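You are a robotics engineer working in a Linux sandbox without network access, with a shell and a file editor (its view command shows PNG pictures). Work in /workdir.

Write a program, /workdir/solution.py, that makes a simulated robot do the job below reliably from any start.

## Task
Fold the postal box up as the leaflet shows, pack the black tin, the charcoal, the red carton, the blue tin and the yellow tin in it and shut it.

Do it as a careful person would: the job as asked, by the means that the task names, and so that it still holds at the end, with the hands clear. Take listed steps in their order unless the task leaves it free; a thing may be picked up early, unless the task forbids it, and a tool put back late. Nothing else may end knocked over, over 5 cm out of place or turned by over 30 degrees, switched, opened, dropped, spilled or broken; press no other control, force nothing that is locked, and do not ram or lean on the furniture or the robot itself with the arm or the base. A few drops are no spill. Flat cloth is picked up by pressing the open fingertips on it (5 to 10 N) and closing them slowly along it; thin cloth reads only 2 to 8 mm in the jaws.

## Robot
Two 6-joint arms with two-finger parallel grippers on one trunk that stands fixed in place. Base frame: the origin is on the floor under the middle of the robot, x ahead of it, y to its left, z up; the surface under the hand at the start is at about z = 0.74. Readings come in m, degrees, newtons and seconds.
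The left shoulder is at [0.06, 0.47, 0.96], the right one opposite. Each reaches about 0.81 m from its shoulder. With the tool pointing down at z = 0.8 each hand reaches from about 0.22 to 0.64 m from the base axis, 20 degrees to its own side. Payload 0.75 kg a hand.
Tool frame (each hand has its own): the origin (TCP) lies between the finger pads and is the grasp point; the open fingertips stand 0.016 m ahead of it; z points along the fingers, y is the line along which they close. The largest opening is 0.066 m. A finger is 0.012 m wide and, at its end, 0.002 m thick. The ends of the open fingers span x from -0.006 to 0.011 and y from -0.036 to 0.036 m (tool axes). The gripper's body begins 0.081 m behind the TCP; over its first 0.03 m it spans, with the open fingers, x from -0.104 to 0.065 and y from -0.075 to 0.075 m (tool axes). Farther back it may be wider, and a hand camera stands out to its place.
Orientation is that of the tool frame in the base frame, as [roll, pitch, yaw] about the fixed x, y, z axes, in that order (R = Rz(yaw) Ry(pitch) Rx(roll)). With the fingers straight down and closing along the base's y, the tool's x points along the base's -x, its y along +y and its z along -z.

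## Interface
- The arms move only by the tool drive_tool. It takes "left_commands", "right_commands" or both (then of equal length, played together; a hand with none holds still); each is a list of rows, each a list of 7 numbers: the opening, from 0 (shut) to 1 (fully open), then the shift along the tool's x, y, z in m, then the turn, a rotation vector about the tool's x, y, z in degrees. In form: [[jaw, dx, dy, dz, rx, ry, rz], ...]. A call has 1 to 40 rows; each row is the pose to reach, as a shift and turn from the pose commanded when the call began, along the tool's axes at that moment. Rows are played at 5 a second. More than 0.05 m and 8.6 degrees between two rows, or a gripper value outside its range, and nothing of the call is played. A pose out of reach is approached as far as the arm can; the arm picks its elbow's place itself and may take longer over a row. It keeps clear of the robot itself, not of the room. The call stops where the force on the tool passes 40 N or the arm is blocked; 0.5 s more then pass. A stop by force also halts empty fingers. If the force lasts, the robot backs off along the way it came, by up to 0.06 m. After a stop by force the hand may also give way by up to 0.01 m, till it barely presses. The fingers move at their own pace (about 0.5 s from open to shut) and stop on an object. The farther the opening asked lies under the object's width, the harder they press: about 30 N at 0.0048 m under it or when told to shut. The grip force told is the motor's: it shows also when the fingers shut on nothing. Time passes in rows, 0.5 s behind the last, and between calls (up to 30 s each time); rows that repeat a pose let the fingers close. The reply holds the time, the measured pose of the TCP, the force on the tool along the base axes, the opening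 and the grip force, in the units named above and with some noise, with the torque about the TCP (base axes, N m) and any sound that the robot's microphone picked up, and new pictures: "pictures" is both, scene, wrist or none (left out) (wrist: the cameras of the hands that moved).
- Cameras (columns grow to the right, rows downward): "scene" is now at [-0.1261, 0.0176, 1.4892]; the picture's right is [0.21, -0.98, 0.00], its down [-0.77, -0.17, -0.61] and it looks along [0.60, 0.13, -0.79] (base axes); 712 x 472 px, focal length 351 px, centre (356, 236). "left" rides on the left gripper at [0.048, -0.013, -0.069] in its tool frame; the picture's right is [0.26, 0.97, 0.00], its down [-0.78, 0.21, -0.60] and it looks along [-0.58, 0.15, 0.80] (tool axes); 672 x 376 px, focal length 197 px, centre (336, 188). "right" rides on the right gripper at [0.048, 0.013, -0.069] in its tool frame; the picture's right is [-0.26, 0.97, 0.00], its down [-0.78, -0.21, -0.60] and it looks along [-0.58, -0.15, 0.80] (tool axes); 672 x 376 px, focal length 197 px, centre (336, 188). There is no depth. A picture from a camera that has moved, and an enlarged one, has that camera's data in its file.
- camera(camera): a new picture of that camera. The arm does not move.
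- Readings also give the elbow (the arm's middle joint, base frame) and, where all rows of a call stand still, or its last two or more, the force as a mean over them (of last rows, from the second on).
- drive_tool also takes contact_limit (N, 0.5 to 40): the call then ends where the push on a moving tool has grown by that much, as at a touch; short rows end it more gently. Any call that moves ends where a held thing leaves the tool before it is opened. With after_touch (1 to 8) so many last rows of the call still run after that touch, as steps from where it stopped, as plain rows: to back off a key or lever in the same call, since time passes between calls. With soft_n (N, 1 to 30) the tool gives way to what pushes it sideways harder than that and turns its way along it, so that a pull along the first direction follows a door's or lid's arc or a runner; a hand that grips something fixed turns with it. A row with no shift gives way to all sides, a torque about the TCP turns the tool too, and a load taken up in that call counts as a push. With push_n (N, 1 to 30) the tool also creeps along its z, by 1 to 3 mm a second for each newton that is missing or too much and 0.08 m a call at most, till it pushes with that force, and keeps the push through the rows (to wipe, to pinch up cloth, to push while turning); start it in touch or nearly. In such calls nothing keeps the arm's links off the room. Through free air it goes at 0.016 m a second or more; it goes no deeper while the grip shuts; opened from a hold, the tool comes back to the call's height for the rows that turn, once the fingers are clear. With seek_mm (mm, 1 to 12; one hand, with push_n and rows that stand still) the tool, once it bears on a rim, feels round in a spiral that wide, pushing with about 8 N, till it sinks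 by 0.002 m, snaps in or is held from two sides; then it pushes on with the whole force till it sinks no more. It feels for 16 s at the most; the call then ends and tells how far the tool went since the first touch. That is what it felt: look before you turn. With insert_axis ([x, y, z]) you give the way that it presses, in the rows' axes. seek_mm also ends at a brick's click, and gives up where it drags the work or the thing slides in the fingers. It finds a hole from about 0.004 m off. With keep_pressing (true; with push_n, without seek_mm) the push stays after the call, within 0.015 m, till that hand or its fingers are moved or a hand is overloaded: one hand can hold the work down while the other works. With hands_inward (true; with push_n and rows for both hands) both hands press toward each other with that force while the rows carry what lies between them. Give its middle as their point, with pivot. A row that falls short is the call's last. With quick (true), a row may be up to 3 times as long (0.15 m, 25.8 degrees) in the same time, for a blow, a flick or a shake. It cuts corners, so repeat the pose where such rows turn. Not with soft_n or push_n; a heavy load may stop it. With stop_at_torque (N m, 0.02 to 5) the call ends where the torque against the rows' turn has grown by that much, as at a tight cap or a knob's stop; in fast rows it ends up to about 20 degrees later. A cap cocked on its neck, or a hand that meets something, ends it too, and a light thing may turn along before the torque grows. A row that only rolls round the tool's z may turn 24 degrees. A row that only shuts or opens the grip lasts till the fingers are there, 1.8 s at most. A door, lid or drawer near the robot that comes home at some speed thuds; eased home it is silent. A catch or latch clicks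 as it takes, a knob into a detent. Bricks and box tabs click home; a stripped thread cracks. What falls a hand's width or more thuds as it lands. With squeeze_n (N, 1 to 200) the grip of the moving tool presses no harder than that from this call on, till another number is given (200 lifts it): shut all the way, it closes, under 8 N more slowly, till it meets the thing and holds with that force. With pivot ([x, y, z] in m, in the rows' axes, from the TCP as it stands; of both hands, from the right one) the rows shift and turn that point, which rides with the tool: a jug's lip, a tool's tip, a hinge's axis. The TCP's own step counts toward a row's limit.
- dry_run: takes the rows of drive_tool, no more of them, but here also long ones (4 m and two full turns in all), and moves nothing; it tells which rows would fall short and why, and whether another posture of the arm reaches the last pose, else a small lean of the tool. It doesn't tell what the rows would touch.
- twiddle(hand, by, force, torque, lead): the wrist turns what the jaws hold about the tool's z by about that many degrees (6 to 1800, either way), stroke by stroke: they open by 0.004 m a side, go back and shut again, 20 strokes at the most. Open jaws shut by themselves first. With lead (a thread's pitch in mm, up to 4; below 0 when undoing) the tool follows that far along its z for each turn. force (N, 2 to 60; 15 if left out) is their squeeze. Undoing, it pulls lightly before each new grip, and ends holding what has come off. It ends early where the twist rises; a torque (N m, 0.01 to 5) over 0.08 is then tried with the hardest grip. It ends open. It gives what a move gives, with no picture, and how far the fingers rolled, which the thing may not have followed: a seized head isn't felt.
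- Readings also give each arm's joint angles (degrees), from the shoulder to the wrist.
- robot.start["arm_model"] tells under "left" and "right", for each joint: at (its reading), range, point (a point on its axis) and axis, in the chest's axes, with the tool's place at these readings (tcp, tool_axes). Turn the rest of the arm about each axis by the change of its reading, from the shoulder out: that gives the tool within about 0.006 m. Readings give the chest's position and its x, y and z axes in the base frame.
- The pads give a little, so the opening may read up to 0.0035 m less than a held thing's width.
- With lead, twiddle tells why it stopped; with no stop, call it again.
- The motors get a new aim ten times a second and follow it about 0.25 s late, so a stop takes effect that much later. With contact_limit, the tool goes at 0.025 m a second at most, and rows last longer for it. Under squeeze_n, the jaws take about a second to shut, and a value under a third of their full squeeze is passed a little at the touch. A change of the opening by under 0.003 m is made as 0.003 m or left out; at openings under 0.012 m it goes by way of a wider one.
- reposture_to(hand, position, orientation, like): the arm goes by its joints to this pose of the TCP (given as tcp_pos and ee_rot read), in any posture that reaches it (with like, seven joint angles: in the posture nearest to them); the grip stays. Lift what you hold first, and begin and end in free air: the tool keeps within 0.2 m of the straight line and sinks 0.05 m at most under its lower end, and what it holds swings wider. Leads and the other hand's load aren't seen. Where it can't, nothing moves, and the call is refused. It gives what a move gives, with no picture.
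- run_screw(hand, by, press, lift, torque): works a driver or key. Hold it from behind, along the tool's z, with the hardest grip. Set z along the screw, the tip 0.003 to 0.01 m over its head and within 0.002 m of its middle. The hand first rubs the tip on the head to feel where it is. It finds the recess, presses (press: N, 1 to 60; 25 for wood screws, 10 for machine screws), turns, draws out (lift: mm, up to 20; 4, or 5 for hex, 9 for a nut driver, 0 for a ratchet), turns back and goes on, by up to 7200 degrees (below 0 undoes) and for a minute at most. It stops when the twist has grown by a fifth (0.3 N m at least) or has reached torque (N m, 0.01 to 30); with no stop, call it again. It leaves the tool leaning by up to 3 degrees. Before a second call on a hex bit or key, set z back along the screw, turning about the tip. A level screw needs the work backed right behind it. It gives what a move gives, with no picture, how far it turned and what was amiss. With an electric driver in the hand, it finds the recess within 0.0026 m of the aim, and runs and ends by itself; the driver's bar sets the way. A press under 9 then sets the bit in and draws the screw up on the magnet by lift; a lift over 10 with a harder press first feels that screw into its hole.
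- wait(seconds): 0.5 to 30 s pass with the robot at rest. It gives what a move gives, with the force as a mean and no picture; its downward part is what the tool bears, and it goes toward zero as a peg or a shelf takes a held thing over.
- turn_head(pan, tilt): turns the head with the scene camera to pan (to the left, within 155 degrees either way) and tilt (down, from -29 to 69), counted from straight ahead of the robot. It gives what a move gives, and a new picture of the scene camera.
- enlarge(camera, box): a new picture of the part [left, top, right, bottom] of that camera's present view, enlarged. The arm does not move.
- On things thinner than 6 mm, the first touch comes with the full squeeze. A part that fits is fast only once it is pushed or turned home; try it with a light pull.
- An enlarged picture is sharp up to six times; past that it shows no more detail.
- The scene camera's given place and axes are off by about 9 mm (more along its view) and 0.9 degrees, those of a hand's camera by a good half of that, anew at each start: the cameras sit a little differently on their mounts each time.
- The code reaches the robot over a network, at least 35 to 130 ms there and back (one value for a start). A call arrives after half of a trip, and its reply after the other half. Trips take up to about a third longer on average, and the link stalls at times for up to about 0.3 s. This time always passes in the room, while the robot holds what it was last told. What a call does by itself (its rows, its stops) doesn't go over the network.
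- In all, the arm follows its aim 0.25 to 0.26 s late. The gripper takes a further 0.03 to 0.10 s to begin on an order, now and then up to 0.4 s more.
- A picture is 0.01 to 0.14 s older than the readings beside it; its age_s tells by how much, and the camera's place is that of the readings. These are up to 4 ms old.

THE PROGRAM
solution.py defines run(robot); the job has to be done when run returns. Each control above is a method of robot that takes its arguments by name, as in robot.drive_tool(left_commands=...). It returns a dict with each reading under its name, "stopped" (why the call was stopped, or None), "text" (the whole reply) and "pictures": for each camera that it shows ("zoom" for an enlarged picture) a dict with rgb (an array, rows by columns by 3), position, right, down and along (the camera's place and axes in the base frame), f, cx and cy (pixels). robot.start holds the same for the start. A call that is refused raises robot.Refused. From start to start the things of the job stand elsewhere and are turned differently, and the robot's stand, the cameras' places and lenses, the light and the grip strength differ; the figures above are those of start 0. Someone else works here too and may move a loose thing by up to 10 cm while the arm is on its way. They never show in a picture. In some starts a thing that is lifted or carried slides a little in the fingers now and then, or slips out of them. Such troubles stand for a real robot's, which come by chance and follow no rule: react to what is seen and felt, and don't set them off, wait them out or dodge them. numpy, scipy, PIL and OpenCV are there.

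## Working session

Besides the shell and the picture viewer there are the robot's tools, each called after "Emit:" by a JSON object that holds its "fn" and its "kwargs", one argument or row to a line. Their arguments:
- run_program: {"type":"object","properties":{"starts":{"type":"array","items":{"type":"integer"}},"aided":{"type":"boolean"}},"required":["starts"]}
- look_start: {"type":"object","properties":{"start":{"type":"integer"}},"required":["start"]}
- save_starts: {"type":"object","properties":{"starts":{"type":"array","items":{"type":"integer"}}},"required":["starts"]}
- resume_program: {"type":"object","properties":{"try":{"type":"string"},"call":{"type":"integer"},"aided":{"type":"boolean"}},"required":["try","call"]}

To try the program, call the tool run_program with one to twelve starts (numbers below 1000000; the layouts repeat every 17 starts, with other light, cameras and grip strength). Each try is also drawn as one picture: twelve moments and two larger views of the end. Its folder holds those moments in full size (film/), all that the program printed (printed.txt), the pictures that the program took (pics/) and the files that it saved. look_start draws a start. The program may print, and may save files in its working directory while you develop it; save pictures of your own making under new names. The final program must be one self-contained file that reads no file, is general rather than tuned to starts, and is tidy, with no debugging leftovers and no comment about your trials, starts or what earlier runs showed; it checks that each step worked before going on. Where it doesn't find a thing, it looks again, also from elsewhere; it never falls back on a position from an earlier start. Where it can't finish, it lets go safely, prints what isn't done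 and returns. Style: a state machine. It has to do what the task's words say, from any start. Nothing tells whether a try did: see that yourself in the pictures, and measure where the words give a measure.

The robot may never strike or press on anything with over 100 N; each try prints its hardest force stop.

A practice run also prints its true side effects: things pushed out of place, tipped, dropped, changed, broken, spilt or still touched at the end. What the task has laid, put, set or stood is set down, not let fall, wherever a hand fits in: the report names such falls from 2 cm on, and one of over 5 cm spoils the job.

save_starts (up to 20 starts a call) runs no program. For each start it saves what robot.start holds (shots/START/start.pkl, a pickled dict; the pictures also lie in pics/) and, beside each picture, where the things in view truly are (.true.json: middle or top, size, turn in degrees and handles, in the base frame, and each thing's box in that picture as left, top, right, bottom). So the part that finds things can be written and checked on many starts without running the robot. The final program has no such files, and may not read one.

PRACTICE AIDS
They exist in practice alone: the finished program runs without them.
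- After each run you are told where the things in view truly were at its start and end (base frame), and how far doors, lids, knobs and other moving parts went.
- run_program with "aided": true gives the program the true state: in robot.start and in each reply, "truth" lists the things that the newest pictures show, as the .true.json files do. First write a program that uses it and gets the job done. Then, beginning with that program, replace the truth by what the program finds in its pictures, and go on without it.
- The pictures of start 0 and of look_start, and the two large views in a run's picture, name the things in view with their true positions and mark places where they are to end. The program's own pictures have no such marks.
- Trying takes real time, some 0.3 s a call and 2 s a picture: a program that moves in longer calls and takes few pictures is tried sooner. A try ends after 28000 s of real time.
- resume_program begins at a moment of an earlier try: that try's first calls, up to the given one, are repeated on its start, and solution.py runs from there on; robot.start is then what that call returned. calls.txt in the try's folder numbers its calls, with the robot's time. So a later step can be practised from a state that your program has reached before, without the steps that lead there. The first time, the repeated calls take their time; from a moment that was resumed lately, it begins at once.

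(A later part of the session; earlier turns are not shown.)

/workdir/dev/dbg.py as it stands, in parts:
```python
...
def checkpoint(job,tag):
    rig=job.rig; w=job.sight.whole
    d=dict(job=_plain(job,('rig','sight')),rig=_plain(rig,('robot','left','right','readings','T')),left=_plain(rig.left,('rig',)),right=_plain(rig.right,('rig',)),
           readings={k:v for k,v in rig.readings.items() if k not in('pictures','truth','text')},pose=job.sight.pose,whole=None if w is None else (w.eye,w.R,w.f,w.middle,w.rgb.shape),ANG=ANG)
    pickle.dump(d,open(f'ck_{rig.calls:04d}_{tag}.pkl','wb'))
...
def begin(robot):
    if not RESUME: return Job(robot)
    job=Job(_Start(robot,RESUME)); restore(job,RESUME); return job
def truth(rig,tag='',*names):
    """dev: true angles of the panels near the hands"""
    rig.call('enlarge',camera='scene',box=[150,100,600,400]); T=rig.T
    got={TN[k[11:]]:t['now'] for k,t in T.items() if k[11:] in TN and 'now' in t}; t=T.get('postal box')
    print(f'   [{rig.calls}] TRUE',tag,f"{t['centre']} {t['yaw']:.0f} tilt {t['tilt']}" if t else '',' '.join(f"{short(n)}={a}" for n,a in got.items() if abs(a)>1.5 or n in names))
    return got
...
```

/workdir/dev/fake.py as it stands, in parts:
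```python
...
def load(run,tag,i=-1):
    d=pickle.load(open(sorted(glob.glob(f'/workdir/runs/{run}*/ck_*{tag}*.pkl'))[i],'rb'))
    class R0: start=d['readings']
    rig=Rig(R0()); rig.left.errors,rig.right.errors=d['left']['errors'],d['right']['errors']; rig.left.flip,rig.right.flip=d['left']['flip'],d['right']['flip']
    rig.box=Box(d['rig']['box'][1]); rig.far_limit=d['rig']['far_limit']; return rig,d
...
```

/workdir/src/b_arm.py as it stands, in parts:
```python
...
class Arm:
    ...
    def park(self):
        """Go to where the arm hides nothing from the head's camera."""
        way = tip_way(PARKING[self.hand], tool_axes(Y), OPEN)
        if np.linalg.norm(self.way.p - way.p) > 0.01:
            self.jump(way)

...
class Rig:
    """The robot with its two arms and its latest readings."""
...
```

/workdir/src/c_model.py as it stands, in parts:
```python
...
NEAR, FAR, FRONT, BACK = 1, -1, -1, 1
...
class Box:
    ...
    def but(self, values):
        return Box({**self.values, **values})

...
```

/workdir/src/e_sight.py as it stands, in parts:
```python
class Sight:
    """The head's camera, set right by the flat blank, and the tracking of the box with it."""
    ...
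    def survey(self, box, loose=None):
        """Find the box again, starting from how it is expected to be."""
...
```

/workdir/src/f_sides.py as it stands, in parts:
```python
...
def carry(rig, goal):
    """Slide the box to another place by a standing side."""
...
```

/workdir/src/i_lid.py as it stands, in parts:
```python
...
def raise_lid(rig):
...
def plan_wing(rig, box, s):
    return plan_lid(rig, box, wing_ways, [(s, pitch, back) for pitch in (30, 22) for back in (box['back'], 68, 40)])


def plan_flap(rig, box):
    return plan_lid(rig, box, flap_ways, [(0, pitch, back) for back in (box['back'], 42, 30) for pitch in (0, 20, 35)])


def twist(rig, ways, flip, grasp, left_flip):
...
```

```bash
cd /workdir; cat src/f_sides.py src/g_ears.py
```

```text
# ---------------------------------------------------------------- the sides
# A flat side offers no hold. One finger pins it beside its back ear while the other bows that ear up;
# the raised ear is a handle to bend the side up a little; then the side can be pinched and folded over.

EAR_LENGTH = 0.0546
PIN_FORCE = 22


def slide(box, goal):
    """The box at small steps on its way to another place."""
    change = {'x': goal['x'] - box['x'], 'y': goal['y'] - box['y'], 'yaw': wrap(goal['yaw'] - box['yaw'])}
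    size = max(math.hypot(change['x'], change['y']) / 0.01, abs(change['yaw']) / 3, 1)
    return [box.but({name: box[name] + t * d for name, d in change.items()}) for t in steps(0, 1, 1 / size)]


def ear_lift_way(box, s, pitch, lean, opening=OPEN, force=0, ask=None, pin=None):
    """The front finger on the side next to its back ear, the other one beyond that ear's end."""
    pin = box(s * 0.123, EAR_Y + EAR_LENGTH - 0.0615, CARD) if pin is None else pin
    return tip_way(pin, tool_axes(-box.y, lean, pitch), opening, 1, -force * Z, ask)


def ear_lift_ways(box, s, pitch):
    return [shifted(ear_lift_way(box, s, pitch, -5), 0.04 * Z), ear_lift_way(box, s, pitch, 5, force=PIN_FORCE),
            shifted(ear_lift_way(box, s, pitch, -49, 0.056, PIN_FORCE), -0.01 * box.y)]


def lift_ear(rig, s, dip=-0.0004):
    arm, box = rig.right, rig.box
    pitch = arm.first_that_fits(lambda a: ear_lift_ways(box, s, a), EAR_LIFT_PITCHES)
    top, *rest = ear_lift_ways(box, s, pitch)
    arm.jump(top, rest, camera=box.x)
    arm.move(top, shifted(ear_lift_way(box, s, pitch, -4), 0.008 * Z), step=0.015)
    pin = arm.land(1)
    show(arm, 'landed %s' % ((pin - box(s * 0.123, EAR_Y + EAR_LENGTH - 0.0615, CARD)) @ box.R * 1000).round(1))
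    level = math.degrees(math.asin((CARD + dip) / OPEN))

    def way(lean, opening=OPEN, force=PIN_FORCE, ask=None):
        return ear_lift_way(box, s, pitch, lean, opening, force, ask, pin)

    arm.move(way(-3, force=8), way(-1, force=14), way(1, force=20), way(level), way(level))
    show(arm, 'level %s' % ((arm.tip(-1) - pin) @ box.R * 1000).round(1))
    arm.move(*[way(level, w, ask=0.03) for w in (0.064, 0.063, 0.062, 0.062, 0.062, 0.062)], squeeze_n=9)
    show(arm, 'closed')
    gap = arm.opening + 0.0015 - EAR_LENGTH
    if not 0.003 < gap < 0.012:
        raise Setback('the finger missed the end of the ear')

    def raised(angle, opening=None, force=PIN_FORCE, ask=0.03):
        along, up = gap + EAR_LENGTH * cos(angle), EAR_LENGTH * sin(angle)
        return way(level - 1 - math.degrees(math.atan2(up, along)), opening or math.hypot(along, up), force, ask)

    arm.move(*[raised(a) for a in steps(0, 24, 3)])
    arm.move(*[raised(a) for a in steps(24, 58, 4)], *[raised(58)] * 22)
    show(arm, 'up')
    arm.move(raised(58, force=10), *[shifted(raised(58, w, 0, OPEN), 0.004 * Z) for w in (0.062, OPEN, OPEN)])
    arm.move(*[shifted(raised(a, OPEN, 0, OPEN), h * Z) for a, h in
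               ((45, 0.004), (30, 0.005), (20, 0.008), (12, 0.014), (6, 0.025), (0, 0.06))], squeeze_n=200)


EAR_LIFT_PITCHES = 0, -8, -14, -20, -26
WRENCH_PITCHES = 0, 10, 20, 30
PINCH_POSES = [(lean, pitch) for lean in (25, 20) for pitch in (0, 10, 20, 30, 40)]
FOLD_PITCHES = 0, 10, 20, -10, 30


def wrench_way(box, s, pitch, angle, ask=0.01):
    """The raised back ear held by its two edges, and turned with the side about the side's crease."""
    ear, inward = box['ear', s, BACK], -s * box.x
    height = max(0.0075, CARD / 2 + 0.033 * sin(ear) - 0.010)
    grip = np.array([s * 0.1198, EAR_Y + 0.033 * cos(ear) - 0.008 * np.tan(np.radians(pitch)), height])
    hinge = box(s * HALF_X, grip[1], CARD / 2)
    fold = turn(np.cross(Z, inward), angle)
    return tip_way(hinge + fold @ (box(*grip) - hinge), tool_axes(inward, -angle, s * pitch), 0.043, ask=ask)


def wrench_ways(box, s, pitch):
    return [shifted(wrench_way(box, s, pitch, box['side', s], OPEN), 0.06 * Z),
            wrench_way(box, s, pitch, box['side', s]), wrench_way(box, s, pitch, 58)]


def wrench_side(rig, s, goal):
    arm, box = rig.right, rig.box
    pitch = arm.first_that_fits(lambda a: wrench_ways(box, s, a)[:2] + wrench_ways(goal, s, a), WRENCH_PITCHES)
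    start = box['side', s]
    top, low, _ = wrench_ways(box, s, pitch)
    arm.jump(top, [low] + wrench_ways(goal, s, pitch))
    arm.move(top, wrench_way(box, s, pitch, start, OPEN), step=0.02)
    arm.grip(0.01, 6)
    show(arm, 'ear gripped')
    if not 0.036 < arm.opening < 0.046:
        raise Setback('the fingers missed the ear')
    arm.move(*[wrench_way(b, s, pitch, start) for b in slide(box, goal)])
    arm.move(*[wrench_way(goal, s, pitch, a) for a in steps(start, 60, 4)], *[wrench_way(goal, s, pitch, 60)] * 30)
    show(arm, 'wrenched')
    arm.move(*[wrench_way(goal, s, pitch, a) for a in steps(60, 33, 6)])
    arm.grip(0.054)
    arm.shift(-0.07 * arm.way.R[:, 2])


def wall_way(box, s, angle, pitch, y=0.03, height=0.016, opening=0.0, force=0):
    """The side between the fingers while it stands at this angle."""
    inward = -s * box.x
    fold = turn(np.cross(Z, inward), angle - 90)
    return tip_way(box(s * HALF_X, y, CARD / 2) + fold @ Z * height, fold @ tool_axes(inward, 0, s * pitch), opening,
                   force=-force * Z)


def pinch_ways(box, s, lean, pitch):
    """The outer finger goes in under the leaning side; then the jaws close while they rise with its rim."""
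    inward, start = -s * box.x, box['side', s]
    R = tool_axes(inward, lean, s * pitch)
    down = unit(R[:, 2] - box.y * (R[:, 2] @ box.y))

    def rim(angle):
        return box(s * (HALF_X + WALL * cos(angle) + CARD / 2 * sin(angle)), 0.03, CARD / 2 + WALL * sin(angle))

    def way(angle, depth, slack):
        gap = reach * np.tan(np.radians(max(0, 90 - lean - angle))) + CARD
        return tip_way(rim(angle) + down * depth - inward * slack / 2, R, gap + slack, -1, ask=gap + slack - CARD * (slack < 0.003))

    reach = min(0.031, (rim(start)[2] - TABLE - 0.004) / cos(lean))
    return ([way(start, d, slack) for d, slack in ((-0.03, 0.022), (0, 0.018), (reach, 0.014), (reach, 0.014),
                                                   (reach, 0.014), (reach, 0.008), (reach, 0.004))]
            + [way(a, reach, 0) for a in (start, *steps(start, 90 - lean, 2.5))])


def overfold_way(box, s, angle, pitch, height=0.016):
    """A raised back ear stands on the back wall like a foot till the side leans far enough to flatten it."""
    foot = EAR_LENGTH * sin(max(0, box['ear', s, BACK])) * np.interp(angle, (90, 126, 144), (0, 0.6, 0))
    return shifted(wall_way(box, s, angle, pitch, height=height, force=np.interp(angle, (126, 144), (0, 4))), foot * Z)


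def fold_side(rig, s, goal):
    """A side that lies low can only be pinched near its rim, which is enough to raise it for a second, deep pinch."""
    arm, box = rig.right, rig.box
    far, rest = (145, 86) if box['side', s] > 42 else (98, 62)

    def ways_for(lean, pitch):
        return (pinch_ways(box, s, min(lean, 90 - box['side', s]), pitch)
                + [overfold_way(box, s, a, pitch) for a in (90, far)] + [wall_way(goal, s, 90, pitch)])

    lean, pitch = arm.first_that_fits(lambda a: ways_for(*a), PINCH_POSES)
    ways = ways_for(lean, pitch)
    arm.jump(ways[0], ways[1:], camera=box.y)
    arm.move(*ways[:7], step=0.015)
    show(arm, 'deep')
    arm.move(*ways[7:-3])
    arm.grip(0, 4)
    show(arm, 'pinched')
    if arm.opening < 0.0008:
        raise Setback('the fingers missed the side')
    lean = min(lean, 90 - box['side', s])
    height = max(0.016, (arm.tip()[2] - TABLE - CARD / 2) / cos(lean))
    print('height', height)
    arm.move(*[overfold_way(box, s, a, pitch, height) for a in steps(90 - lean, min(far,126), 2.5)])
    show(arm, 'half')
    arm.move(*[overfold_way(box, s, a, pitch, height) for a in steps(min(far,126), far, 2.5)])
    rig.call('wait', seconds=7)
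    show(arm, 'held')
    arm.move(*[wall_way(box, s, a, pitch, height=height) for a in steps(far, max(rest, 90 - lean), 6)])
    arm.move(*[wall_way(b, s, max(rest, 90 - lean), pitch, height=height) for b in slide(box, goal)])
    arm.grip(0.024)
    arm.shift(0.03 * Z - 0.04 * arm.way.R[:, 2])


def hold_way(box, s, y, pitch, opening=0.0, rise=0.0, force=0):
    """A standing side between the fingers."""
    way = wall_way(box, s, box['side', s], pitch, y, 0.018, opening, force)
    return shifted(way, -rise * way.R[:, 2])


def take_side(arm, box, s, y, pitch, then=(), beside=None):
    top, low = (hold_way(box, s, y, pitch, 0.03, rise) for rise in (0.065, 0))
    arm.jump(top, [low, *then], flip=arm.best_flip([top, low, *then], beside=beside))
    arm.move(top, low, low, low, step=0.02)
    arm.grip(0, 4)
    if arm.opening < 0.0008:
        raise Setback('the fingers missed the side')


def leave_side(arm):
    arm.move(arm.way._replace(wrench=NO_WRENCH))
    arm.grip(0.024)
    arm.shift(-0.07 * arm.way.R[:, 2])


def carry(rig, goal):
    """Slide the box to another place by a standing side."""
    arm, box = rig.right, rig.box
    options = [(s, y, pitch) for s in (NEAR, FAR) if box['side', s] > 70 for y in (0.03, -0.03) for pitch in (0, 15, 30)]
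    grasp = arm.first_that_fits(lambda a: [hold_way(b, *a, rise=h) for b in (box, goal) for h in (0, 0.065)], options)
    take_side(arm, box, *grasp, [hold_way(goal, *grasp)])
    arm.move(*[hold_way(b, *grasp) for b in slide(box, goal)])
    leave_side(arm)


# ----------------------------------------------------------------- the ears
# The left hand holds the blank down while the right one pinches an ear and twists it in.

def anchor_ways(box, x, heading, lean):
    """The shut fingers on the flat inner wall; they lean along the box, turned toward its far side by the heading."""
    spot = box(x, -0.164, CARD)
    R = tool_axes(turn(Z, heading) @ box.y, lean)
    return [tip_way(spot + 0.07 * Z, R, 0), tip_way(spot + 0.009 * Z, R, 0), tip_way(spot, R, 0, force=-12 * Z)]


def anchor(arm, ways, flip):
    top, low, down = ways
    arm.jump(top, [low, down], flip=flip)
    arm.move(top, top, low, step=0.02)
    arm.land()
    arm.press(down.wrench[:3])


def lift_anchor(arm):
    arm.move(arm.way._replace(wrench=NO_WRENCH))
    arm.shift(0.08 * Z)


def ear_way(box, s, t, angle, pitch, side=85, opening=0.0, rise=0.0):
    """An ear between the fingers while it is turned in by this angle.

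    The side is kept leaning out a little, or else a front ear's corner would catch in the floor's slot.
    """
    upright = turn(np.cross(Z, -s * box.x), side - 90)
    twist = turn(upright @ Z, s * t * angle) @ upright
    R = twist @ tool_axes(-s * box.x, 0, -s * t * pitch)
    spot = box(s * HALF_X, t * EAR_Y, CARD / 2) + twist @ (t * 0.031 * box.y + 0.027 * Z)
    return tip_way(spot - rise * R[:, 2], R, opening)


def ear_ways(box, s, t, pitch):
    start = box['ear', s, t]
    return ([ear_way(box, s, t, start, pitch, min(85, box['side', s]), 0.03, rise) for rise in (0.05, 0)]
            + [ear_way(box, s, t, a, pitch) for a in steps(start, EAR_TWIST, 36)])


EAR_PITCHES = 0, 7, 14
EAR_TWIST = 142


def plan_ear(rig, box, s, t):
    """The left hand's waypoints and flip, and the right hand's pitch."""
    pitches = [pitch for pitch in EAR_PITCHES if rig.right.can(ear_ways(box, s, t, pitch))]
    if not pitches:
        raise Setback('an ear is out of reach')
    places = (-s * 0.072,) if t == FRONT else (0.03, -0.03)
    for x, heading, lean, flip in itertools.product(places, (-15, 0, 25), (35, 28, 42), FLIPS):
        ways = anchor_ways(box, x, heading, lean)
        if rig.left.strain(ways, flip) <= 0:
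            beside = rig.left.body_along(ways[2:], flip)
            for pitch in pitches:
                if rig.right.can(ear_ways(box, s, t, pitch), beside):
                    return ways, flip, pitch
    raise Setback('no room for both hands at an ear')


def fold_ear(rig, s, t):
    arm, box = rig.right, rig.box
    ways, flip, pitch = plan_ear(rig, box, s, t)
    anchor(rig.left, ways, flip)
    top, low, *rest = ear_ways(box, s, t, pitch)
    arm.jump(top, [low, *rest])
    arm.move(top, low, low, low, step=0.02)
    arm.grip(0, 4)
    if arm.opening < 0.0008:
        raise Setback('the fingers missed the ear')
    arm.move(*[ear_way(box, s, t, a, pitch) for a in steps(box['ear', s, t], EAR_TWIST, 6)])
    rig.call('wait', seconds=6)
    show(arm, 'twisted')
    arm.move(*[ear_way(box, s, t, a, pitch) for a in steps(EAR_TWIST, 86, 6)])
    arm.grip(0.02)
    arm.shift(0.06 * Z)
    lift_anchor(rig.left)
```

```bash
cd /workdir; cat src/h_front.py src/i_lid.py dev/dbg.py dev/mk.py dev/m4.py dev/fake.py
```

```text
# ----------------------------------------------------------- the front wall
# The right hand lifts the box by a side so that a finger of the left hand gets under the front strip and sweeps it
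# up and over. Then the left hand pushes the strip down inside the box, straddles the wall and squeezes the tabs home.

# The angles of the strip's three creases, and the force that it takes to hold them.
SWEEP = [(16, 3, 3, 2), (35, 6, 5, 3), (50, 8, 6, 4), (65, 10, 7, 5), (80, 11, 8, 6), (90, 15, 9, 8), (90, 30, 10, 8),
         (90, 48, 11, 9), (90, 66, 12, 10), (90, 84, 13, 11)]
SPRING_BACK = [(88, 72, 10, 8), (78, 64, 6, 5), (66, 56, 3, 2), (52, 48, 0, 0), (40, 40, 0, 0)]
TUCK = [(66, 56, 3, 2), (78, 66, 6, 5), (88, 80, 10, 8), (90, 90, 13, 11), (90, 92, 24, 12), (90, 90, 38, 9),
        (90, 86, 54, 6), (90, 80, 70, 4), (90, 74, 88, 2), (90, 70, 104, 0)]
DOUBLE_WALL = 0.0096
HOLDS = [(NEAR, 0.025, 20), (NEAR, 0.025, 30), (NEAR, 0.035, 20), (NEAR, 0.015, 38)]


def on_strip(box, x, along, front, top, inner, force):
    """A spot on the outside of the inner wall, and the push there."""
    strip = box.but({'front': front, 'top': top, 'inner': inner})
    return strip.on('inner', x, INNER_Y - along, -CARD / 2), force * strip.frame('inner')[0][:, 2]


def hoisted(box, share=1.0):
    return box.but({'z': TABLE + 0.06 * share, 'roll': -6.5 * share})


def sweep_ways(box, x, heading):
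    """The lower fingertip goes in under the strip, along SWEEP, and back out."""
    R, ways = tool_axes(turn(Z, heading) @ box.y, 47), []
    for stage in SWEEP + SPRING_BACK:
        spot, push = on_strip(box, x, 0.025, *stage)
        ways.append(tip_way(spot, R, OPEN, -1, push))
    first = ways[0]._replace(wrench=NO_WRENCH)
    return [shifted(first, -0.065 * box.y + 0.04 * Z), shifted(first, -0.045 * box.y + 0.004 * Z), first, *ways,
            shifted(ways[-1], 0.05 * Z - 0.03 * box.y)]


def tuck_ways(box, x, pitch, lean):
    """The front fingertip pushes the strip over and down; the other finger closes in on the wall from outside."""
    start, _ = on_strip(box, x, 0.033, box['front'], box['top'], box['inner'], 0)
    R = tool_axes(box.y, lean + 8, pitch)
    ways = [tip_way(start - 0.022 * box.y + h * Z, R, OPEN, 1) for h in (0.05, 0)]
    for stage in TUCK:
        spot, push = on_strip(box, x, 0.033, *stage)
        tilt = lean + np.interp(stage[2], (38, 88), (8, 0))
        gap = (spot - box(0, -HALF_Y - CARD / 2)) @ box.y / cos(tilt)
        opening = min(OPEN, gap + np.interp(stage[2], (10, 13, 24, 38), (0.03, 0.02, 0.006, 0)))
        pinching = np.interp(stage[2], (22, 60), (0, 1))
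        ways.append(tip_way(spot, tool_axes(box.y, tilt, pitch), opening, 1, push - pinching * (push @ box.y) * box.y,
                            opening - 0.003 * pinching))
    return ways + [shifted(ways[-1], 0.08 * Z)]


def plan_pair(rig, box, ways_for, options, places):
    """The left hand's waypoints and flip, and how the right one holds the box at each of these places meanwhile."""
    left, right = rig.left, rig.right

    def holding(hold):
        return [hold_way(box, *hold, force=12), hold_way(box, *hold, rise=0.065), *[hold_way(b, *hold) for b in places]]

    holds = [hold for hold in HOLDS if right.can(holding(hold), NOBODY)]
    for option in options if holds else ():
        ways = ways_for(box, *option)
        for flip in FLIPS:
            if left.strain(ways[::2], flip, NOBODY) <= 0:
                beside = left.body_along(ways[::2], flip)
                for hold in holds:
                    if right.can(holding(hold), beside):
                        return ways, flip, hold, beside
    raise Setback('the front wall is out of reach')


def plan_sweep(rig, box):
    return plan_pair(rig, box, sweep_ways, itertools.product((0.065, 0.045), (22, 10, 34)), [hoisted(box)])


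def plan_tuck(rig, box):
    return plan_pair(rig, box, tuck_ways, [(x, pitch, lean) for lean in (2, 6) for x in (0.015, 0.05)
                                           for pitch in (10, 20, 30)], [])


def sweep_front(rig):
    left, right, box = rig.left, rig.right, rig.box
    ways, flip, hold, beside = plan_sweep(rig, box)
    entry, sweep, back = ways[:3], ways[3:3 + len(SWEEP)], ways[3 + len(SWEEP):]
    left.jump(entry[0], flip=flip)
    take_side(right, box, *hold, beside=beside)
    right.move(*[hold_way(hoisted(box, k), *hold) for k in steps(0, 1, 0.2)])
    left.move(*entry, entry[-1], step=0.015)
    show(left, 'under')
    right.move(*[hold_way(hoisted(box, k), *hold, force=12 * (1 - k)) for k in steps(1, 0, 0.125)])
    left.move(*sweep, step=0.006)
    rig.call('wait', seconds=5)
    show(left, 'over')
    left.move(*back, step=0.012)
    show(left, 'back')
    leave_side(right)


def squeeze_wall(arm):
    """Close on the double wall. Letting go in between lets the tabs ride up over the floor."""
    for _ in range(10):
        arm.grip(0, 16)
        show(arm, 'squeezed')
        if arm.opening < DOUBLE_WALL + 0.0006:
            break
        arm.grip(arm.opening + 0.007)
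    if not DOUBLE_WALL - 0.002 < arm.opening < DOUBLE_WALL + 0.003:
        raise Setback('the inner wall did not come down')
    spot, R = arm.tip(), arm.here.R
    arm.move(*[tip_way(spot, R, 0, force=-f * Z) for f in (8, 16, *[26] * 8)], squeeze_n=13)
    arm.move(*[tip_way(spot, R, 0, force=-f * Z) for f in (*[18] * 6, 8, 0)], squeeze_n=9)
    show(arm, 'in')


def tuck_front(rig):
    left, right, box = rig.left, rig.right, rig.box
    ways, flip, hold, beside = plan_tuck(rig, box)
    take_side(right, box, *hold, beside=beside)
    right.move(hold_way(box, *hold, force=6), hold_way(box, *hold, force=12))
    left.jump(ways[0], flip=flip)
    left.move(*ways[:2], step=0.015)
    left.move(*ways[2:6], step=0.005)
    show(left, 'over')
    left.move(*ways[6:9], step=0.003)
    show(left, 'half')
    left.move(*ways[9:-1], step=0.003)
    show(left, 'down')
    squeeze_wall(left)
    left.grip(0.022, squeeze_n=200)
    left.shift(0.08 * Z)
    leave_side(right)


def seat_ways(box, heading):
    """The flat back of the lower finger on top of the wall."""
    R = tool_axes(turn(Z, heading) @ box.y, 52)
    return [tip_way(box(0.015, -0.062, 0.0504 + rise), R, OPEN, -1, force * unit(0.25 * box.y - Z))
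            for rise, force in ((0.04, 0), (0.004, 0), (0, 8), (0, 16), (0, 22))]


def seat_front(rig):
    arm = rig.left
    ways = seat_ways(rig.box, arm.first_that_fits(lambda a: seat_ways(rig.box, a), (10, 20, 0)))
    arm.jump(ways[0], ways)
    arm.move(*ways, *ways[-1:] * 12, step=0.015)
    show(arm, 'seated')
    arm.move(*ways[::-1], step=0.015)


# ------------------------------------------------------------------ the lid
# The left hand holds the tray by its front wall while the right one raises the lid and twists its wings and flap in.

GRASPS = [(x, pitch, lean) for lean in (0, 5) for x in (0.0, 0.04) for pitch in (10, 20, 30)]


def grasp_way(box, x, pitch, lean, opening=0.0, rise=0.0, force=0):
    """The double front wall between the fingers."""
    R = box.R @ tool_axes(Y, lean, pitch)
    return tip_way(box(x, -HALF_Y + 0.0033, 0.014 + rise), R, opening, force=-force * Z)


def grasp_ways(box, grasp):
    return [grasp_way(box, *grasp, 0.032, 0.06), grasp_way(box, *grasp, 0.032), grasp_way(box, *grasp, force=14)]


def take_front(arm, box, grasp, flip):
    top, low, down = grasp_ways(box, grasp)
    arm.jump(top, flip=flip)
    arm.move(top, low, low, low, step=0.02)
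    arm.grip(0, 4)
    if not DOUBLE_WALL - 0.004 < arm.opening < DOUBLE_WALL + 0.004:
        raise Setback('the fingers missed the front wall')


def leave_front(arm):
    arm.move(arm.way._replace(wrench=NO_WRENCH))
    arm.grip(0.028)
    arm.shift(0.07 * Z)


def plan_lid(rig, box, ways_for, options, places=()):
    """The right hand's waypoints and flip, and the left hand's grasp and flip, also for these places of the box."""
    left, right = rig.left, rig.right
    for grasp, left_flip in itertools.product(GRASPS, FLIPS):
        holding = grasp_ways(box, grasp) + [grasp_way(b, *grasp) for b in places]
        if left.strain(holding, left_flip, NOBODY) <= 0:
            beside = left.body_along(holding[2:], left_flip)
            for option in options:
                ways = ways_for(box, *option)
                for flip in FLIPS:
                    if right.strain(ways[::2] + ways[-1:], flip, beside) <= 0:
                        return ways, flip, grasp, left_flip
            break
    raise Setback('the lid is out of reach')


def tipped(box, angle):
    """The box tipped up on the lower edge of its front wall."""
    edge = HALF_Y + CARD / 2
    x, y, z = box(0, edge * (cos(angle) - 1), edge * sin(angle))
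    return box.but({'x': x, 'y': y, 'z': z, 'roll': angle})


def raise_ways(box, x, heading):
    """The lower fingertip goes in under the flap, swings the back wall upright, and comes back out."""
    R, ways = tool_axes(turn(Z, heading) @ -box.y, 55), []
    for back, lid, force in RAISE:
        lifted = box.but({'back': back, 'lid': lid})
        ways.append(tip_way(lifted.on('flap', x, FLAP_Y + 0.01, -CARD / 2), R, OPEN, -1,
                            force * lifted.frame('flap')[0][:, 2]))
    return [shifted(ways[0], 0.07 * box.y + 0.03 * Z), shifted(ways[0], 0.06 * box.y), *ways,
            shifted(ways[-1], 0.04 * box.y + 0.02 * Z)]


RAISE = [(9, 6, 0), (20, 9, 2), (32, 8, 2), (44, 8, 2), (56, 8, 2), (68, 8, 2), (80, 8, 2), (90, 10, 2),
         (78, 5, 1), (64, 2, 0), (46, 0, 0)]
TIPPING = 17


def plan_raise(rig, box):
    return plan_lid(rig, box, raise_ways, list(itertools.product((0, -0.05), (0, -20, -40, 20))), [tipped(box, TIPPING)])


def raise_lid(rig):
    left, right, box = rig.left, rig.right, rig.box
    ways, flip, grasp, left_flip = plan_raise(rig, box)
    take_front(left, box, grasp, left_flip)
    right.jump(ways[0], flip=flip)
    left.move(*[grasp_way(tipped(box, a), *grasp) for a in steps(0, TIPPING, 3)])
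    right.move(*ways[:3], ways[2], step=0.015)
    show(right, 'under')
    left.move(*[grasp_way(tipped(box, a), *grasp, force=14 * (1 - a / TIPPING)) for a in steps(TIPPING, 0, 2)])
    show(left, 'lowered')
    right.move(*ways[3:10], step=0.015)
    rig.call('wait', seconds=5)
    show(right, 'up')
    right.move(*ways[10:], step=0.02)
    leave_front(left)


def twist_way(box, name, spot, inward, angle, opening=0.0, rise=0.0):
    """A wing or the flap between the fingers. On the flat blank, their tips are at the spot and they point inward."""
    R, p = box.but({name: angle}).frame(name)
    return tip_way(p + R @ (spot - rise * inward), R @ np.column_stack([np.cross(Z, inward), Z, inward]), opening)


def twist_ways(box, name, spot, inward, far, back):
    """Take hold, lean the lid to this angle of the back wall, fold far, let it spring back, and let go."""
    start, rest, leaning = box[name], 0.62 * far, box.but({'back': back})

    def way(box, angle, *more):
        return twist_way(box, name, spot, inward, angle, *more)

    there = [way(box.but({'back': a}), start) for a in np.linspace(box['back'], back, 4)[1:]]
    home = [way(box.but({'back': a}), rest) for a in np.linspace(back, box['back'], 4)[1:]]
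    return [way(box, start, 0.034, 0.055), way(box, start, 0.034), *there,
            *[way(leaning, a) for a in np.linspace(start, far, 13)[1:]],
            *[way(leaning, a) for a in np.linspace(far, rest, 5)[1:]], *home, way(box, rest, 0.024, 0.05)]


def wing_ways(box, s, pitch, back):
    return twist_ways(box, ('wing', s), np.array([s * (LID_X + 0.026), 0.249, 0]),
                      np.array([-s * sin(pitch), -cos(pitch), 0]), 158, back)


def flap_ways(box, x, pitch, back):
    return twist_ways(box, 'flap', np.array([x, FLAP_Y + 0.013, 0]), np.array([-sin(pitch), -cos(pitch), 0]), 118, back)


def plan_wing(rig, box, s):
    return plan_lid(rig, box, wing_ways, [(s, pitch, back) for pitch in (30, 22) for back in (box['back'], 68, 40)])


def plan_flap(rig, box):
    return plan_lid(rig, box, flap_ways, [(0, pitch, back) for back in (box['back'], 42, 30) for pitch in (0, 20, 35)])


def twist(rig, ways, flip, grasp, left_flip):
    left, right = rig.left, rig.right
    take_front(left, rig.box, grasp, left_flip)
    left.move(grasp_way(rig.box, *grasp, force=7), grasp_way(rig.box, *grasp, force=14))
    right.jump(ways[0], flip=flip)
    right.move(ways[0], *ways[1:2] * 3, step=0.02)
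    right.grip(0, 4)
    show(right, 'pinched')
    if right.opening < 0.0008:
        raise Setback('the fingers missed the lid')
    right.move(*ways[2:11], step=0.015)
    show(right, 'half')
    right.move(*ways[11:17], step=0.015)
    rig.call('wait', seconds=7)
    show(right, 'twisted')
    right.move(*ways[17:-1], step=0.015)
    right.grip(0.024)
    right.move(ways[-1])
    leave_front(left)
import pickle,base64,zlib
np.set_printoptions(precision=4, suppress=True, linewidth=200)
ANG={}
def short(n):
    return n if isinstance(n,str) else n[0]+('N' if n[1]>0 else 'F')+('' if len(n)<3 else 'b' if n[2]>0 else 'f')
TN={'front wall':'front','wall top':'top','inner wall':'inner','back wall':'back','lid':'lid','lid flap':'flap'}
for _s,_w in ((1,'right'),(-1,'left')):
    TN.update({f'{_w} side':('side',_s),f'{_w} front ear':('ear',_s,-1),f'{_w} back ear':('ear',_s,1),f'{_w} lid wing':('wing',_s)})
def _note(self,name,reply):
    self.calls=getattr(self,'calls',0)+1
    for l in reply['text'].split('\n'):
        if l and not l.startswith(('clock','left_','right_','chest','head pan','left joints allow','right joints allow','stops so far','taken')) and 'of its own' not in l: print('   TEXT',l[:200])
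    if 'truth' in reply and reply.get('pictures'):
        T=reply['truth']; T=T['things'] if isinstance(T,dict) else T; self.T={t['name']:t for t in T}
Rig.note=_note
def told(rig,tag,est=None):
    out=[]; T=getattr(rig,'T',{})
    if 'postal box' in T:
        t=T['postal box']; out.append(f"true {t['centre'][:2]} {t['yaw']:.0f}"+(f" TILT {t['tilt']} z {t['centre'][2]}" if t['tilt'] else ''))
    if est is not None: out.append(f"est {est.centre[:2].round(3)} {wrap(est['yaw']):.1f}")
    now={TN[n[11:]]:t['now'] for n,t in T.items() if n[11:] in TN and 'now' in t}
    for n in PANELS:
        changed=n in now and abs(now[n]-ANG.get(n,0))>0.9; e=est[n] if est is not None else None
        if changed: ANG[n]=now[n]
        if changed or (e is not None and abs(e-ANG.get(('e',n),0))>1.5): out.append(f"{short(n)}={now.get(n,'')}"+(f"/{e:.0f}" if e is not None else '')); ANG['e',n]=e if e is not None else ANG.get(('e',n),0)
    print(f"[{rig.calls}] {tag} t={rig.readings['clock']}",', '.join(out))
_survey=Sight.survey
def survey(self,box,loose=None):
    b=_survey(self,box,loose); told(self.rig,'survey',b); return b
Sight.survey=survey
def peek(job,tag): job.sight.view_of(job.rig.box); told(job.rig,tag)
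def show(arm,tag=''):
    h=arm.here; print('  ',tag,arm.hand[0],'err',np.round((h.p-arm.way.p)*1000,1),np.round(to_rotvec(h.R@arm.way.R.T),1),'F',arm.reading('contact_force'),'w',arm.opening,arm.reading('gripper_force'))
def _plain(o,skip): return {k:(('BOX',v.values) if isinstance(v,Box) else ('WAY',tuple(v)) if isinstance(v,Way) else v) for k,v in o.__dict__.items() if k not in skip}
def _fill(o,d):
    for k,v in d.items(): setattr(o,k,Box(v[1]) if type(v) is tuple and len(v)==2 and isinstance(v[0],str) and v[0]=='BOX' else Way(*v[1]) if type(v) is tuple and len(v)==2 and isinstance(v[0],str) and v[0]=='WAY' else v)
def checkpoint(job,tag):
    rig=job.rig; w=job.sight.whole
    d=dict(job=_plain(job,('rig','sight')),rig=_plain(rig,('robot','left','right','readings','T')),left=_plain(rig.left,('rig',)),right=_plain(rig.right,('rig',)),
           readings={k:v for k,v in rig.readings.items() if k not in('pictures','truth','text')},pose=job.sight.pose,whole=None if w is None else (w.eye,w.R,w.f,w.middle,w.rgb.shape),ANG=ANG)
    pickle.dump(d,open(f'ck_{rig.calls:04d}_{tag}.pkl','wb'))
def restore(job,blob):
    d=pickle.loads(zlib.decompress(base64.b64decode(blob))); rig=job.rig
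    _fill(job,d['job']); _fill(rig,d['rig']); _fill(rig.left,d['left']); _fill(rig.right,d['right']); rig.readings=d['readings']; job.sight.pose=d['pose']; ANG.update(d['ANG'])
    w=job.sight.whole=View.__new__(View); w.eye,w.R,w.f,w.middle,shape=d['whole']; w.rgb=np.zeros(shape,np.float32)
class _Start:
    def __init__(s,robot,blob): s.r=robot; s.start=pickle.loads(zlib.decompress(base64.b64decode(blob)))['readings']
    def __getattr__(s,k): return getattr(s.r,k)
def begin(robot):
    if not RESUME: return Job(robot)
    job=Job(_Start(robot,RESUME)); restore(job,RESUME); return job
def truth(rig,tag='',*names):
    """dev: true angles of the panels near the hands"""
    rig.call('enlarge',camera='scene',box=[150,100,600,400]); T=rig.T
    got={TN[k[11:]]:t['now'] for k,t in T.items() if k[11:] in TN and 'now' in t}; t=T.get('postal box')
    print(f'   [{rig.calls}] TRUE',tag,f"{t['centre']} {t['yaw']:.0f} tilt {t['tilt']}" if t else '',' '.join(f"{short(n)}={a}" for n,a in got.items() if abs(a)>1.5 or n in names))
    return got
_show=show
def show(arm,tag='',T=True):
    _show(arm,tag)
    if T: truth(arm.rig)
#!/usr/bin/env python3
"""mk.py main.py [try checkpoint-substring]: dev build into solution.py"""
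import sys,glob,base64,zlib,py_compile
src=''.join(open(f).read() for f in sorted(glob.glob('/workdir/src/*.py')) if not f.endswith('z_run.py'))
blob=''
if len(sys.argv)>2:
    f=sorted(glob.glob(f'/workdir/runs/{sys.argv[2]}*/ck_*{sys.argv[3]}*.pkl'))[int(sys.argv[4]) if len(sys.argv)>4 else -1]
    blob=base64.b64encode(zlib.compress(open(f,'rb').read())).decode(); print('resume',f.split('/')[-2],'call',int(f.split('ck_')[1][:4]),f.split('/')[-1])
open('/workdir/solution.py','w').write(src+'\n'+open('/workdir/dev/dbg.py').read()+f'RESUME={blob!r}\n'+open('/workdir/'+sys.argv[1]).read())
py_compile.compile('/workdir/solution.py',doraise=True)
class Job:
    def __init__(self,robot): self.rig=Rig(robot); self.sight=Sight(self.rig); self.n=0
def P(x,y,yaw): return {'x':x,'y':y,'yaw':yaw}
def look(job,tag,exp={},loose={}):
    truth(job.rig,tag); job.rig.right.park(); job.rig.left.park(); job.sight.survey(job.rig.box.but(exp),loose); job.n+=1; checkpoint(job,tag)
def run(robot):
    job=begin(robot); rig,sight=job.rig,job.sight
    if rig.box['front']<30:
        sweep_front(rig); look(job,'sweep',{'front':54,'top':50,'inner':7},{'front':(0,90),'top':(0,90)})
        if rig.box['front']<30: return
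        g=P(0.40,-0.14,180); carry(rig,rig.box.but(g)); look(job,'carry',g)
    sight.survey(rig.box.but({'front':51,'top':51,'inner':7}),{'front':(0,90),'top':(0,90)})
    tuck_front(rig); look(job,'tuck',{'front':90,'top':90,'inner':90},{'front':(35,90)})
import glob,pickle,time
for f in sorted(glob.glob('/workdir/src/*.py')):
    if 'z_run' not in f: exec(open(f).read())
np.set_printoptions(precision=3, suppress=True, linewidth=200)
def load(run,tag,i=-1):
    d=pickle.load(open(sorted(glob.glob(f'/workdir/runs/{run}*/ck_*{tag}*.pkl'))[i],'rb'))
    class R0: start=d['readings']
    rig=Rig(R0()); rig.left.errors,rig.right.errors=d['left']['errors'],d['right']['errors']; rig.left.flip,rig.right.flip=d['left']['flip'],d['right']['flip']
    rig.box=Box(d['rig']['box'][1]); rig.far_limit=d['rig']['far_limit']; return rig,d
RIG,_=load('053','ear'); RIG.far_limit=0.62; RIGHT,LEFT=RIG.right,RIG.left
for a in (RIGHT,LEFT): a.errors=np.zeros(18); a.errors[11]=-0.011
UP={('side',1):84,('side',-1):84}; EARS={**UP,**{('ear',s,t):84 for s in (1,-1) for t in (1,-1)}}
def fmap(title,fn,vals={},yaws=(160,180,200),xs=np.arange(0.34,0.481,0.02),ys=(-0.06,-0.10,-0.14,-0.18,-0.22,-0.26,-0.30)):
    print(title,' x=',xs.round(2),yaws); t0=time.time()
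    for y in ys:
        row=[]
        for yaw in yaws:
            r=''
            for x in xs:
                try: k=fn(Box({'x':x,'y':y,'yaw':yaw,**vals})); r+=k if isinstance(k,str) else '#'
                except Setback as e: r+='.' if 'reach' in str(e) else '-'
            row.append(r)
        print('  y=%.2f'%y,'   '.join(row))
    print('  %.0f ms each'%((time.time()-t0)*1000/len(ys)/len(xs)/len(yaws)))
```

```bash
cd /workdir; cat dev/m6.py; cat dev/f1.py; ls runs | tail -8; ls runs/062_start3 runs/062_start3/film; cat dev/m1.py dev/m2.py dev/m3.py
```

```text
class Job:
    def __init__(self,robot): self.rig=Rig(robot); self.sight=Sight(self.rig); self.n=0
def run(robot):
    job=begin(robot); rig,sight=job.rig,job.sight; left,right=rig.left,rig.right; box=rig.box
    r=rig.call('wait',seconds=6)
    h=left.here._replace(opening=0.0)
    def down(f): return tip_way(h.p+h.R@TIP,h.R,0.0,0,-f*Z)
    left.move(down(8),down(16),*[down(26)]*10,squeeze_n=12); show(left,'squeeze')
    left.move(down(10),down(0))
    left.grip(0.022,squeeze_n=200); left.shift(0.07*Z); leave_side(right); right.park(); left.park()
    box=sight.survey(box.but({'front':90,'top':85,'inner':95}),{'front':(35,90)}); checkpoint(job,'in')
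    R=tool_axes(turn(Z,10)@box.y,52)
    def at(h,f=0): return tip_way(box(0.015,-0.062,0.0504+h),R,OPEN,-1,-f*Z)
    left.jump(at(0.04),[at(0,30)]); left.move(at(0.04),at(0.004),step=0.015); show(left,'over')
    for f in (10,20,30):
        left.move(at(0,f-5),*[at(0,f)]*8); show(left,'press %d'%f)
    left.move(at(0,15),at(0),at(0.01),at(0.05)); show(left,'off'); left.park()
    sight.survey(box.but({'front':90,'top':90,'inner':90}),{'front':(35,90)}); checkpoint(job,'home')
exec(open('/workdir/dev/fake.py').read())
TRAY={**EARS,'front':90,'top':90,'inner':90}; LID={**TRAY,'back':54}
Ys=(-0.02,-0.06,-0.10,-0.14,-0.18); Xs=np.arange(0.32,0.461,0.02)
fmap('raise',lambda b: plan_raise(RIG,b) and '#',TRAY,ys=Ys,xs=Xs)
fmap('near wing',lambda b: plan_wing(RIG,b,1) and '#',LID,ys=Ys,xs=Xs)
fmap('far wing',lambda b: plan_wing(RIG,b,-1) and '#',LID,ys=Ys,xs=Xs)
fmap('flap',lambda b: plan_flap(RIG,b) and '#',LID,ys=Ys,xs=Xs)
055_start3
056_start3
057_start3
058_start3
059_start3
060_start3
061_start3
062_start3
runs/062_start3:
calls.txt
ck_0346_in.pkl
ck_0359_home.pkl
film
film.png
pics
printed.txt
solution.py

runs/062_start3/film:
00_520s.png
01_520s.png
02_520s.png
03_549s.png
04_549s.png
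05_549s.png
06_549s.png
07_549s.png
08_549s.png
09_555s.png
10_555s.png
11_555s.png
class Job:
    def __init__(self,robot): self.rig=Rig(robot); self.sight=Sight(self.rig)
def run(robot):
    job=begin(robot); rig,sight=job.rig,job.sight
    rig.left.park(); rig.right.park(); sight.find_blank()
    import time; t0=time.time()
    sight.calibrate(rig.right,14); print(rig.right.errors.round(3),time.time()-t0); sight.survey(rig.box)
    sight.calibrate(rig.left,12); print(rig.left.errors.round(3),time.time()-t0); sight.survey(rig.box); sight.wide()
    checkpoint(job,'cal')
class Job:
    def __init__(self,robot): self.rig=Rig(robot); self.sight=Sight(self.rig); self.n=0
def look(job,tag,exp={},loose={}):
    truth(job.rig,tag); job.rig.right.park(); job.sight.survey(job.rig.box.but(exp),loose); job.n+=1; checkpoint(job,tag)
def P(x,y,yaw): return {'x':x,'y':y,'yaw':yaw}
def side(job,s,g1,g2):
    rig=job.rig
    if rig.box['side',s]<20 and rig.box['ear',s,1]<20: lift_ear(rig,s); look(job,'lift',{('ear',s,1):28},{('ear',s,1):(0,60)})
    if rig.box['side',s]<20: wrench_side(rig,s,rig.box.but(g1)); look(job,'wrench',{('side',s):33,**g1},{('side',s):(0,38),('ear',s,1):(0,60)})
    if rig.box['side',s]<42: fold_side(rig,s,rig.box); look(job,'raise',{('side',s):55},{('side',s):(42,110),('ear',s,1):(-5,60)})
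    if rig.box['side',s]<70: fold_side(rig,s,rig.box.but(g2)); look(job,'fold',{('side',s):83,**g2},{('side',s):(10,110),('ear',s,1):(-5,60)})
def run(robot):
    job=begin(robot); rig,sight=job.rig,job.sight; rig.far_limit=0.63
    side(job,1,P(0.44,-0.175,180),P(0.385,-0.175,163))
    side(job,-1,P(0.375,-0.175,163),P(0.41,-0.15,180))
class Job:
    def __init__(self,robot): self.rig=Rig(robot); self.sight=Sight(self.rig)
def trial(job,s,dip,sq,F,pitch=0):
    rig=job.rig; arm,box=rig.right,rig.box
    arm.move(shifted(ear_lift_way(box,s,pitch,-4),0.008*Z),step=0.015,squeeze_n=200)
    pin=arm.land(1); level=math.degrees(math.asin((CARD+dip)/OPEN))
    way=lambda lean,opening=OPEN,force=F,ask=None: ear_lift_way(box,s,pitch,lean,opening,force,ask,pin)
    arm.move(way(-3,force=8),way(-1,force=14),way(1,force=F),way(level),way(level))
    d0=(arm.tip(1)-arm.tip(-1))[2]*1000; f0=arm.reading('contact_force')[2]
    arm.move(*[way(level,w,ask=0.03) for w in (0.064,0.063,0.062,0.062,0.062,0.062)],squeeze_n=sq)
    w0=arm.opening; f1=arm.reading('contact_force')[2]; A=((arm.tip(1)-pin)@box.R*1000).round(1); gap=max(0.003,w0+0.0015-EAR_LENGTH)
    def raised(angle,opening=None,force=F,ask=0.03):
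        along,up=gap+EAR_LENGTH*cos(angle),EAR_LENGTH*sin(angle)
        return way(level-1-math.degrees(math.atan2(up,along)),opening or math.hypot(along,up),force,ask)
    e=None
    if w0>0.05:
        arm.move(*[raised(a) for a in steps(0,13,3)]); job.sight.close_up(box(s*0.12,0.1)[None],40); e=rig.T['postal box %s back ear'%('right' if s>0 else 'left')]['now']
    w1=arm.opening
    print(f'dip {dip*1000:.1f} sq {sq} F {F}: d {d0:.1f} Fz {f0:.0f}/{f1:.0f} w {w0*1000:.1f} A {A} -> w {w1*1000:.1f} ear {e}')
    arm.move(raised(3,force=8),shifted(raised(0,OPEN,0,OPEN),0.004*Z),shifted(raised(0,OPEN,0,OPEN),0.03*Z))
    rig.box=job.sight.read_box(job.sight.view_of(box),box,{})
def run(robot):
    job=begin(robot); rig,sight=job.rig,job.sight; rig.far_limit=0.63
    top,*rest=ear_lift_ways(rig.box,1,0); rig.right.jump(top,rest,camera=rig.box.x)
    for sq,F in ((13,22),(9,22),(7,18)):
        for dip in (0.9,0.4,-0.1,-0.6,-1.1): trial(job,1,dip/1000,sq,F)
```

```bash
cd /workdir; ls runs/062_start3/pics | tail -5; cat shots/3/pics/*scene*.true.json | python3 -c "
import json,sys
d=json.load(sys.stdin)
T=d['things'] if isinstance(d,dict) else d
for t in T: print({k:v for k,v in t.items() if k not in ('box',)})
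" | cut -c1-330
```

```text
417_zoom.png
419_zoom.json
419_zoom.png
421_zoom.json
421_zoom.png
{'name': 'postal box', 'centre': [0.441, -0.193, 0.742], 'size': [0.193, 0.163, 0.003], 'yaw': -150.0, 'tilt': 0, 'foot_top_z': [0.74, 0.743]}
{'name': 'black tin', 'centre': [0.546, 0.134, 0.758], 'size': [0.072, 0.046, 0.02], 'yaw': -84.0, 'tilt': 0, 'foot_top_z': [0.748, 0.768]}
{'name': 'postal box inside', 'top': [0.442, -0.195, 0.743], 'size': [0.166, 0.126], 'yaw': -150.0}
{'name': 'charcoal', 'centre': [0.471, 0.135, 0.758], 'size': [0.085, 0.03, 0.02], 'yaw': -91.0, 'tilt': 0, 'foot_top_z': [0.748, 0.768]}
{'name': 'red carton', 'centre': [0.406, 0.135, 0.757], 'size': [0.078, 0.026, 0.018], 'yaw': -98.0, 'tilt': 0, 'foot_top_z': [0.748, 0.766]}
{'name': 'blue tin', 'centre': [0.342, 0.172, 0.758], 'size': [0.04, 0.04, 0.021], 'yaw': -91.0, 'tilt': 0, 'foot_top_z': [0.748, 0.769]}
{'name': 'yellow tin', 'centre': [0.311, 0.103, 0.758], 'size': [0.04, 0.04, 0.021], 'yaw': -91.0, 'tilt': 0, 'foot_top_z': [0.748, 0.769]}
{'name': 'postal box right front ear', 'centre': [0.283, -0.162, 0.742], 'handles': [[0.275, -0.14, 0.742]], 'moves': 'turns', 'axis': [0.86, 0.51, 0.0], 'pivot': [0.297, -0.188, 0.742], 'now': -0.0, 'shut_open': [90.0, 0.0]}
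{'name': 'postal box front wall', 'centre': [0.387, -0.102, 0.742], 'moves': 'turns', 'axis': [0.86, 0.51, 0.0], 'pivot': [0.4, -0.123, 0.742], 'now': -0.0, 'shut_open': [90.0, 0.0]}
{'name': 'postal box wall top', 'centre': [0.373, -0.079, 0.742], 'moves': 'turns', 'axis': [0.86, 0.51, 0.0], 'pivot': [0.375, -0.082, 0.742], 'now': 0.0, 'shut_open': [90.0, 0.0]}
{'name': 'postal box inner wall', 'centre': [0.36, -0.055, 0.742], 'handles': [[0.352, -0.042, 0.742]], 'moves': 'turns', 'axis': [0.86, 0.51, 0.0], 'pivot': [0.372, -0.076, 0.742], 'now': 0.0, 'shut_open': [90.0, 0.0]}
{'name': 'order board', 'centre': [0.426, 0.135, 0.744], 'size': [0.13, 0.32, 0.008], 'yaw': -91.0, 'tilt': 0, 'foot_top_z': [0.74, 0.748]}
{'name': 'postal box right side', 'centre': [0.337, -0.255, 0.742], 'moves': 'turns', 'axis': [-0.51, 0.86, 0.0], 'pivot': [0.358, -0.242, 0.742], 'now': -0.0, 'shut_open': [90.0, 0.0]}
{'name': 'postal box left front ear', 'centre': [0.49, -0.04, 0.742], 'handles': [[0.47, -0.025, 0.742]], 'moves': 'turns', 'axis': [0.86, 0.51, 0.0], 'pivot': [0.506, -0.065, 0.742], 'now': -0.0, 'shut_open': [90.0, 0.0]}
{'name': 'top rail', 'centre': [0.35, 0.35, 0.746], 'size': [0.176, 0.029, 0.012], 'yaw': -90.0, 'tilt': 0, 'foot_top_z': [0.74, 0.752]}
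{'name': 'picture ledge', 'centre': [0.505, 0.272, 0.748], 'size': [0.19, 0.058, 0.016], 'yaw': 0.0, 'tilt': 0, 'foot_top_z': [0.74, 0.756]}
```

```bash
cd /workdir; cat > dev/m7.py <<'E'
class Job:
    def __init__(self,robot): self.rig=Rig(robot); self.sight=Sight(self.rig); self.n=0
def P(x,y,yaw): return {'x':x,'y':y,'yaw':yaw}
def look(job,tag,exp={},loose={}):
    truth(job.rig,tag); job.rig.right.park(); job.rig.left.park(); job.sight.survey(job.rig.box.but(exp),loose); job.n+=1; checkpoint(job,tag)
def run(robot):
    job=begin(robot); rig,sight=job.rig,job.sight
    if rig.box['back']<30:
        g=P(0.385,-0.12,162); carry(rig,rig.box.but(g)); look(job,'carry',g)
        raise_lid(rig); look(job,'raise',{'back':54,'lid':3},{'back':(0,90)})
        if rig.box['back']<30: return
    for s in (NEAR,FAR):
        if rig.box['wing',s]<50:
            twist(rig,*plan_wing(rig,rig.box,s)); look(job,'wing',{('wing',s):90},{'back':(20,90),('wing',s):(0,110)})
    twist(rig,*plan_flap(rig,rig.box)); look(job,'flap',{'flap':65},{'back':(20,90),'flap':(0,110)})
E
python3 dev/mk.py dev/m7.py 062 home
```

```text
resume 062_start3 call 359 ck_0359_home.pkl
```

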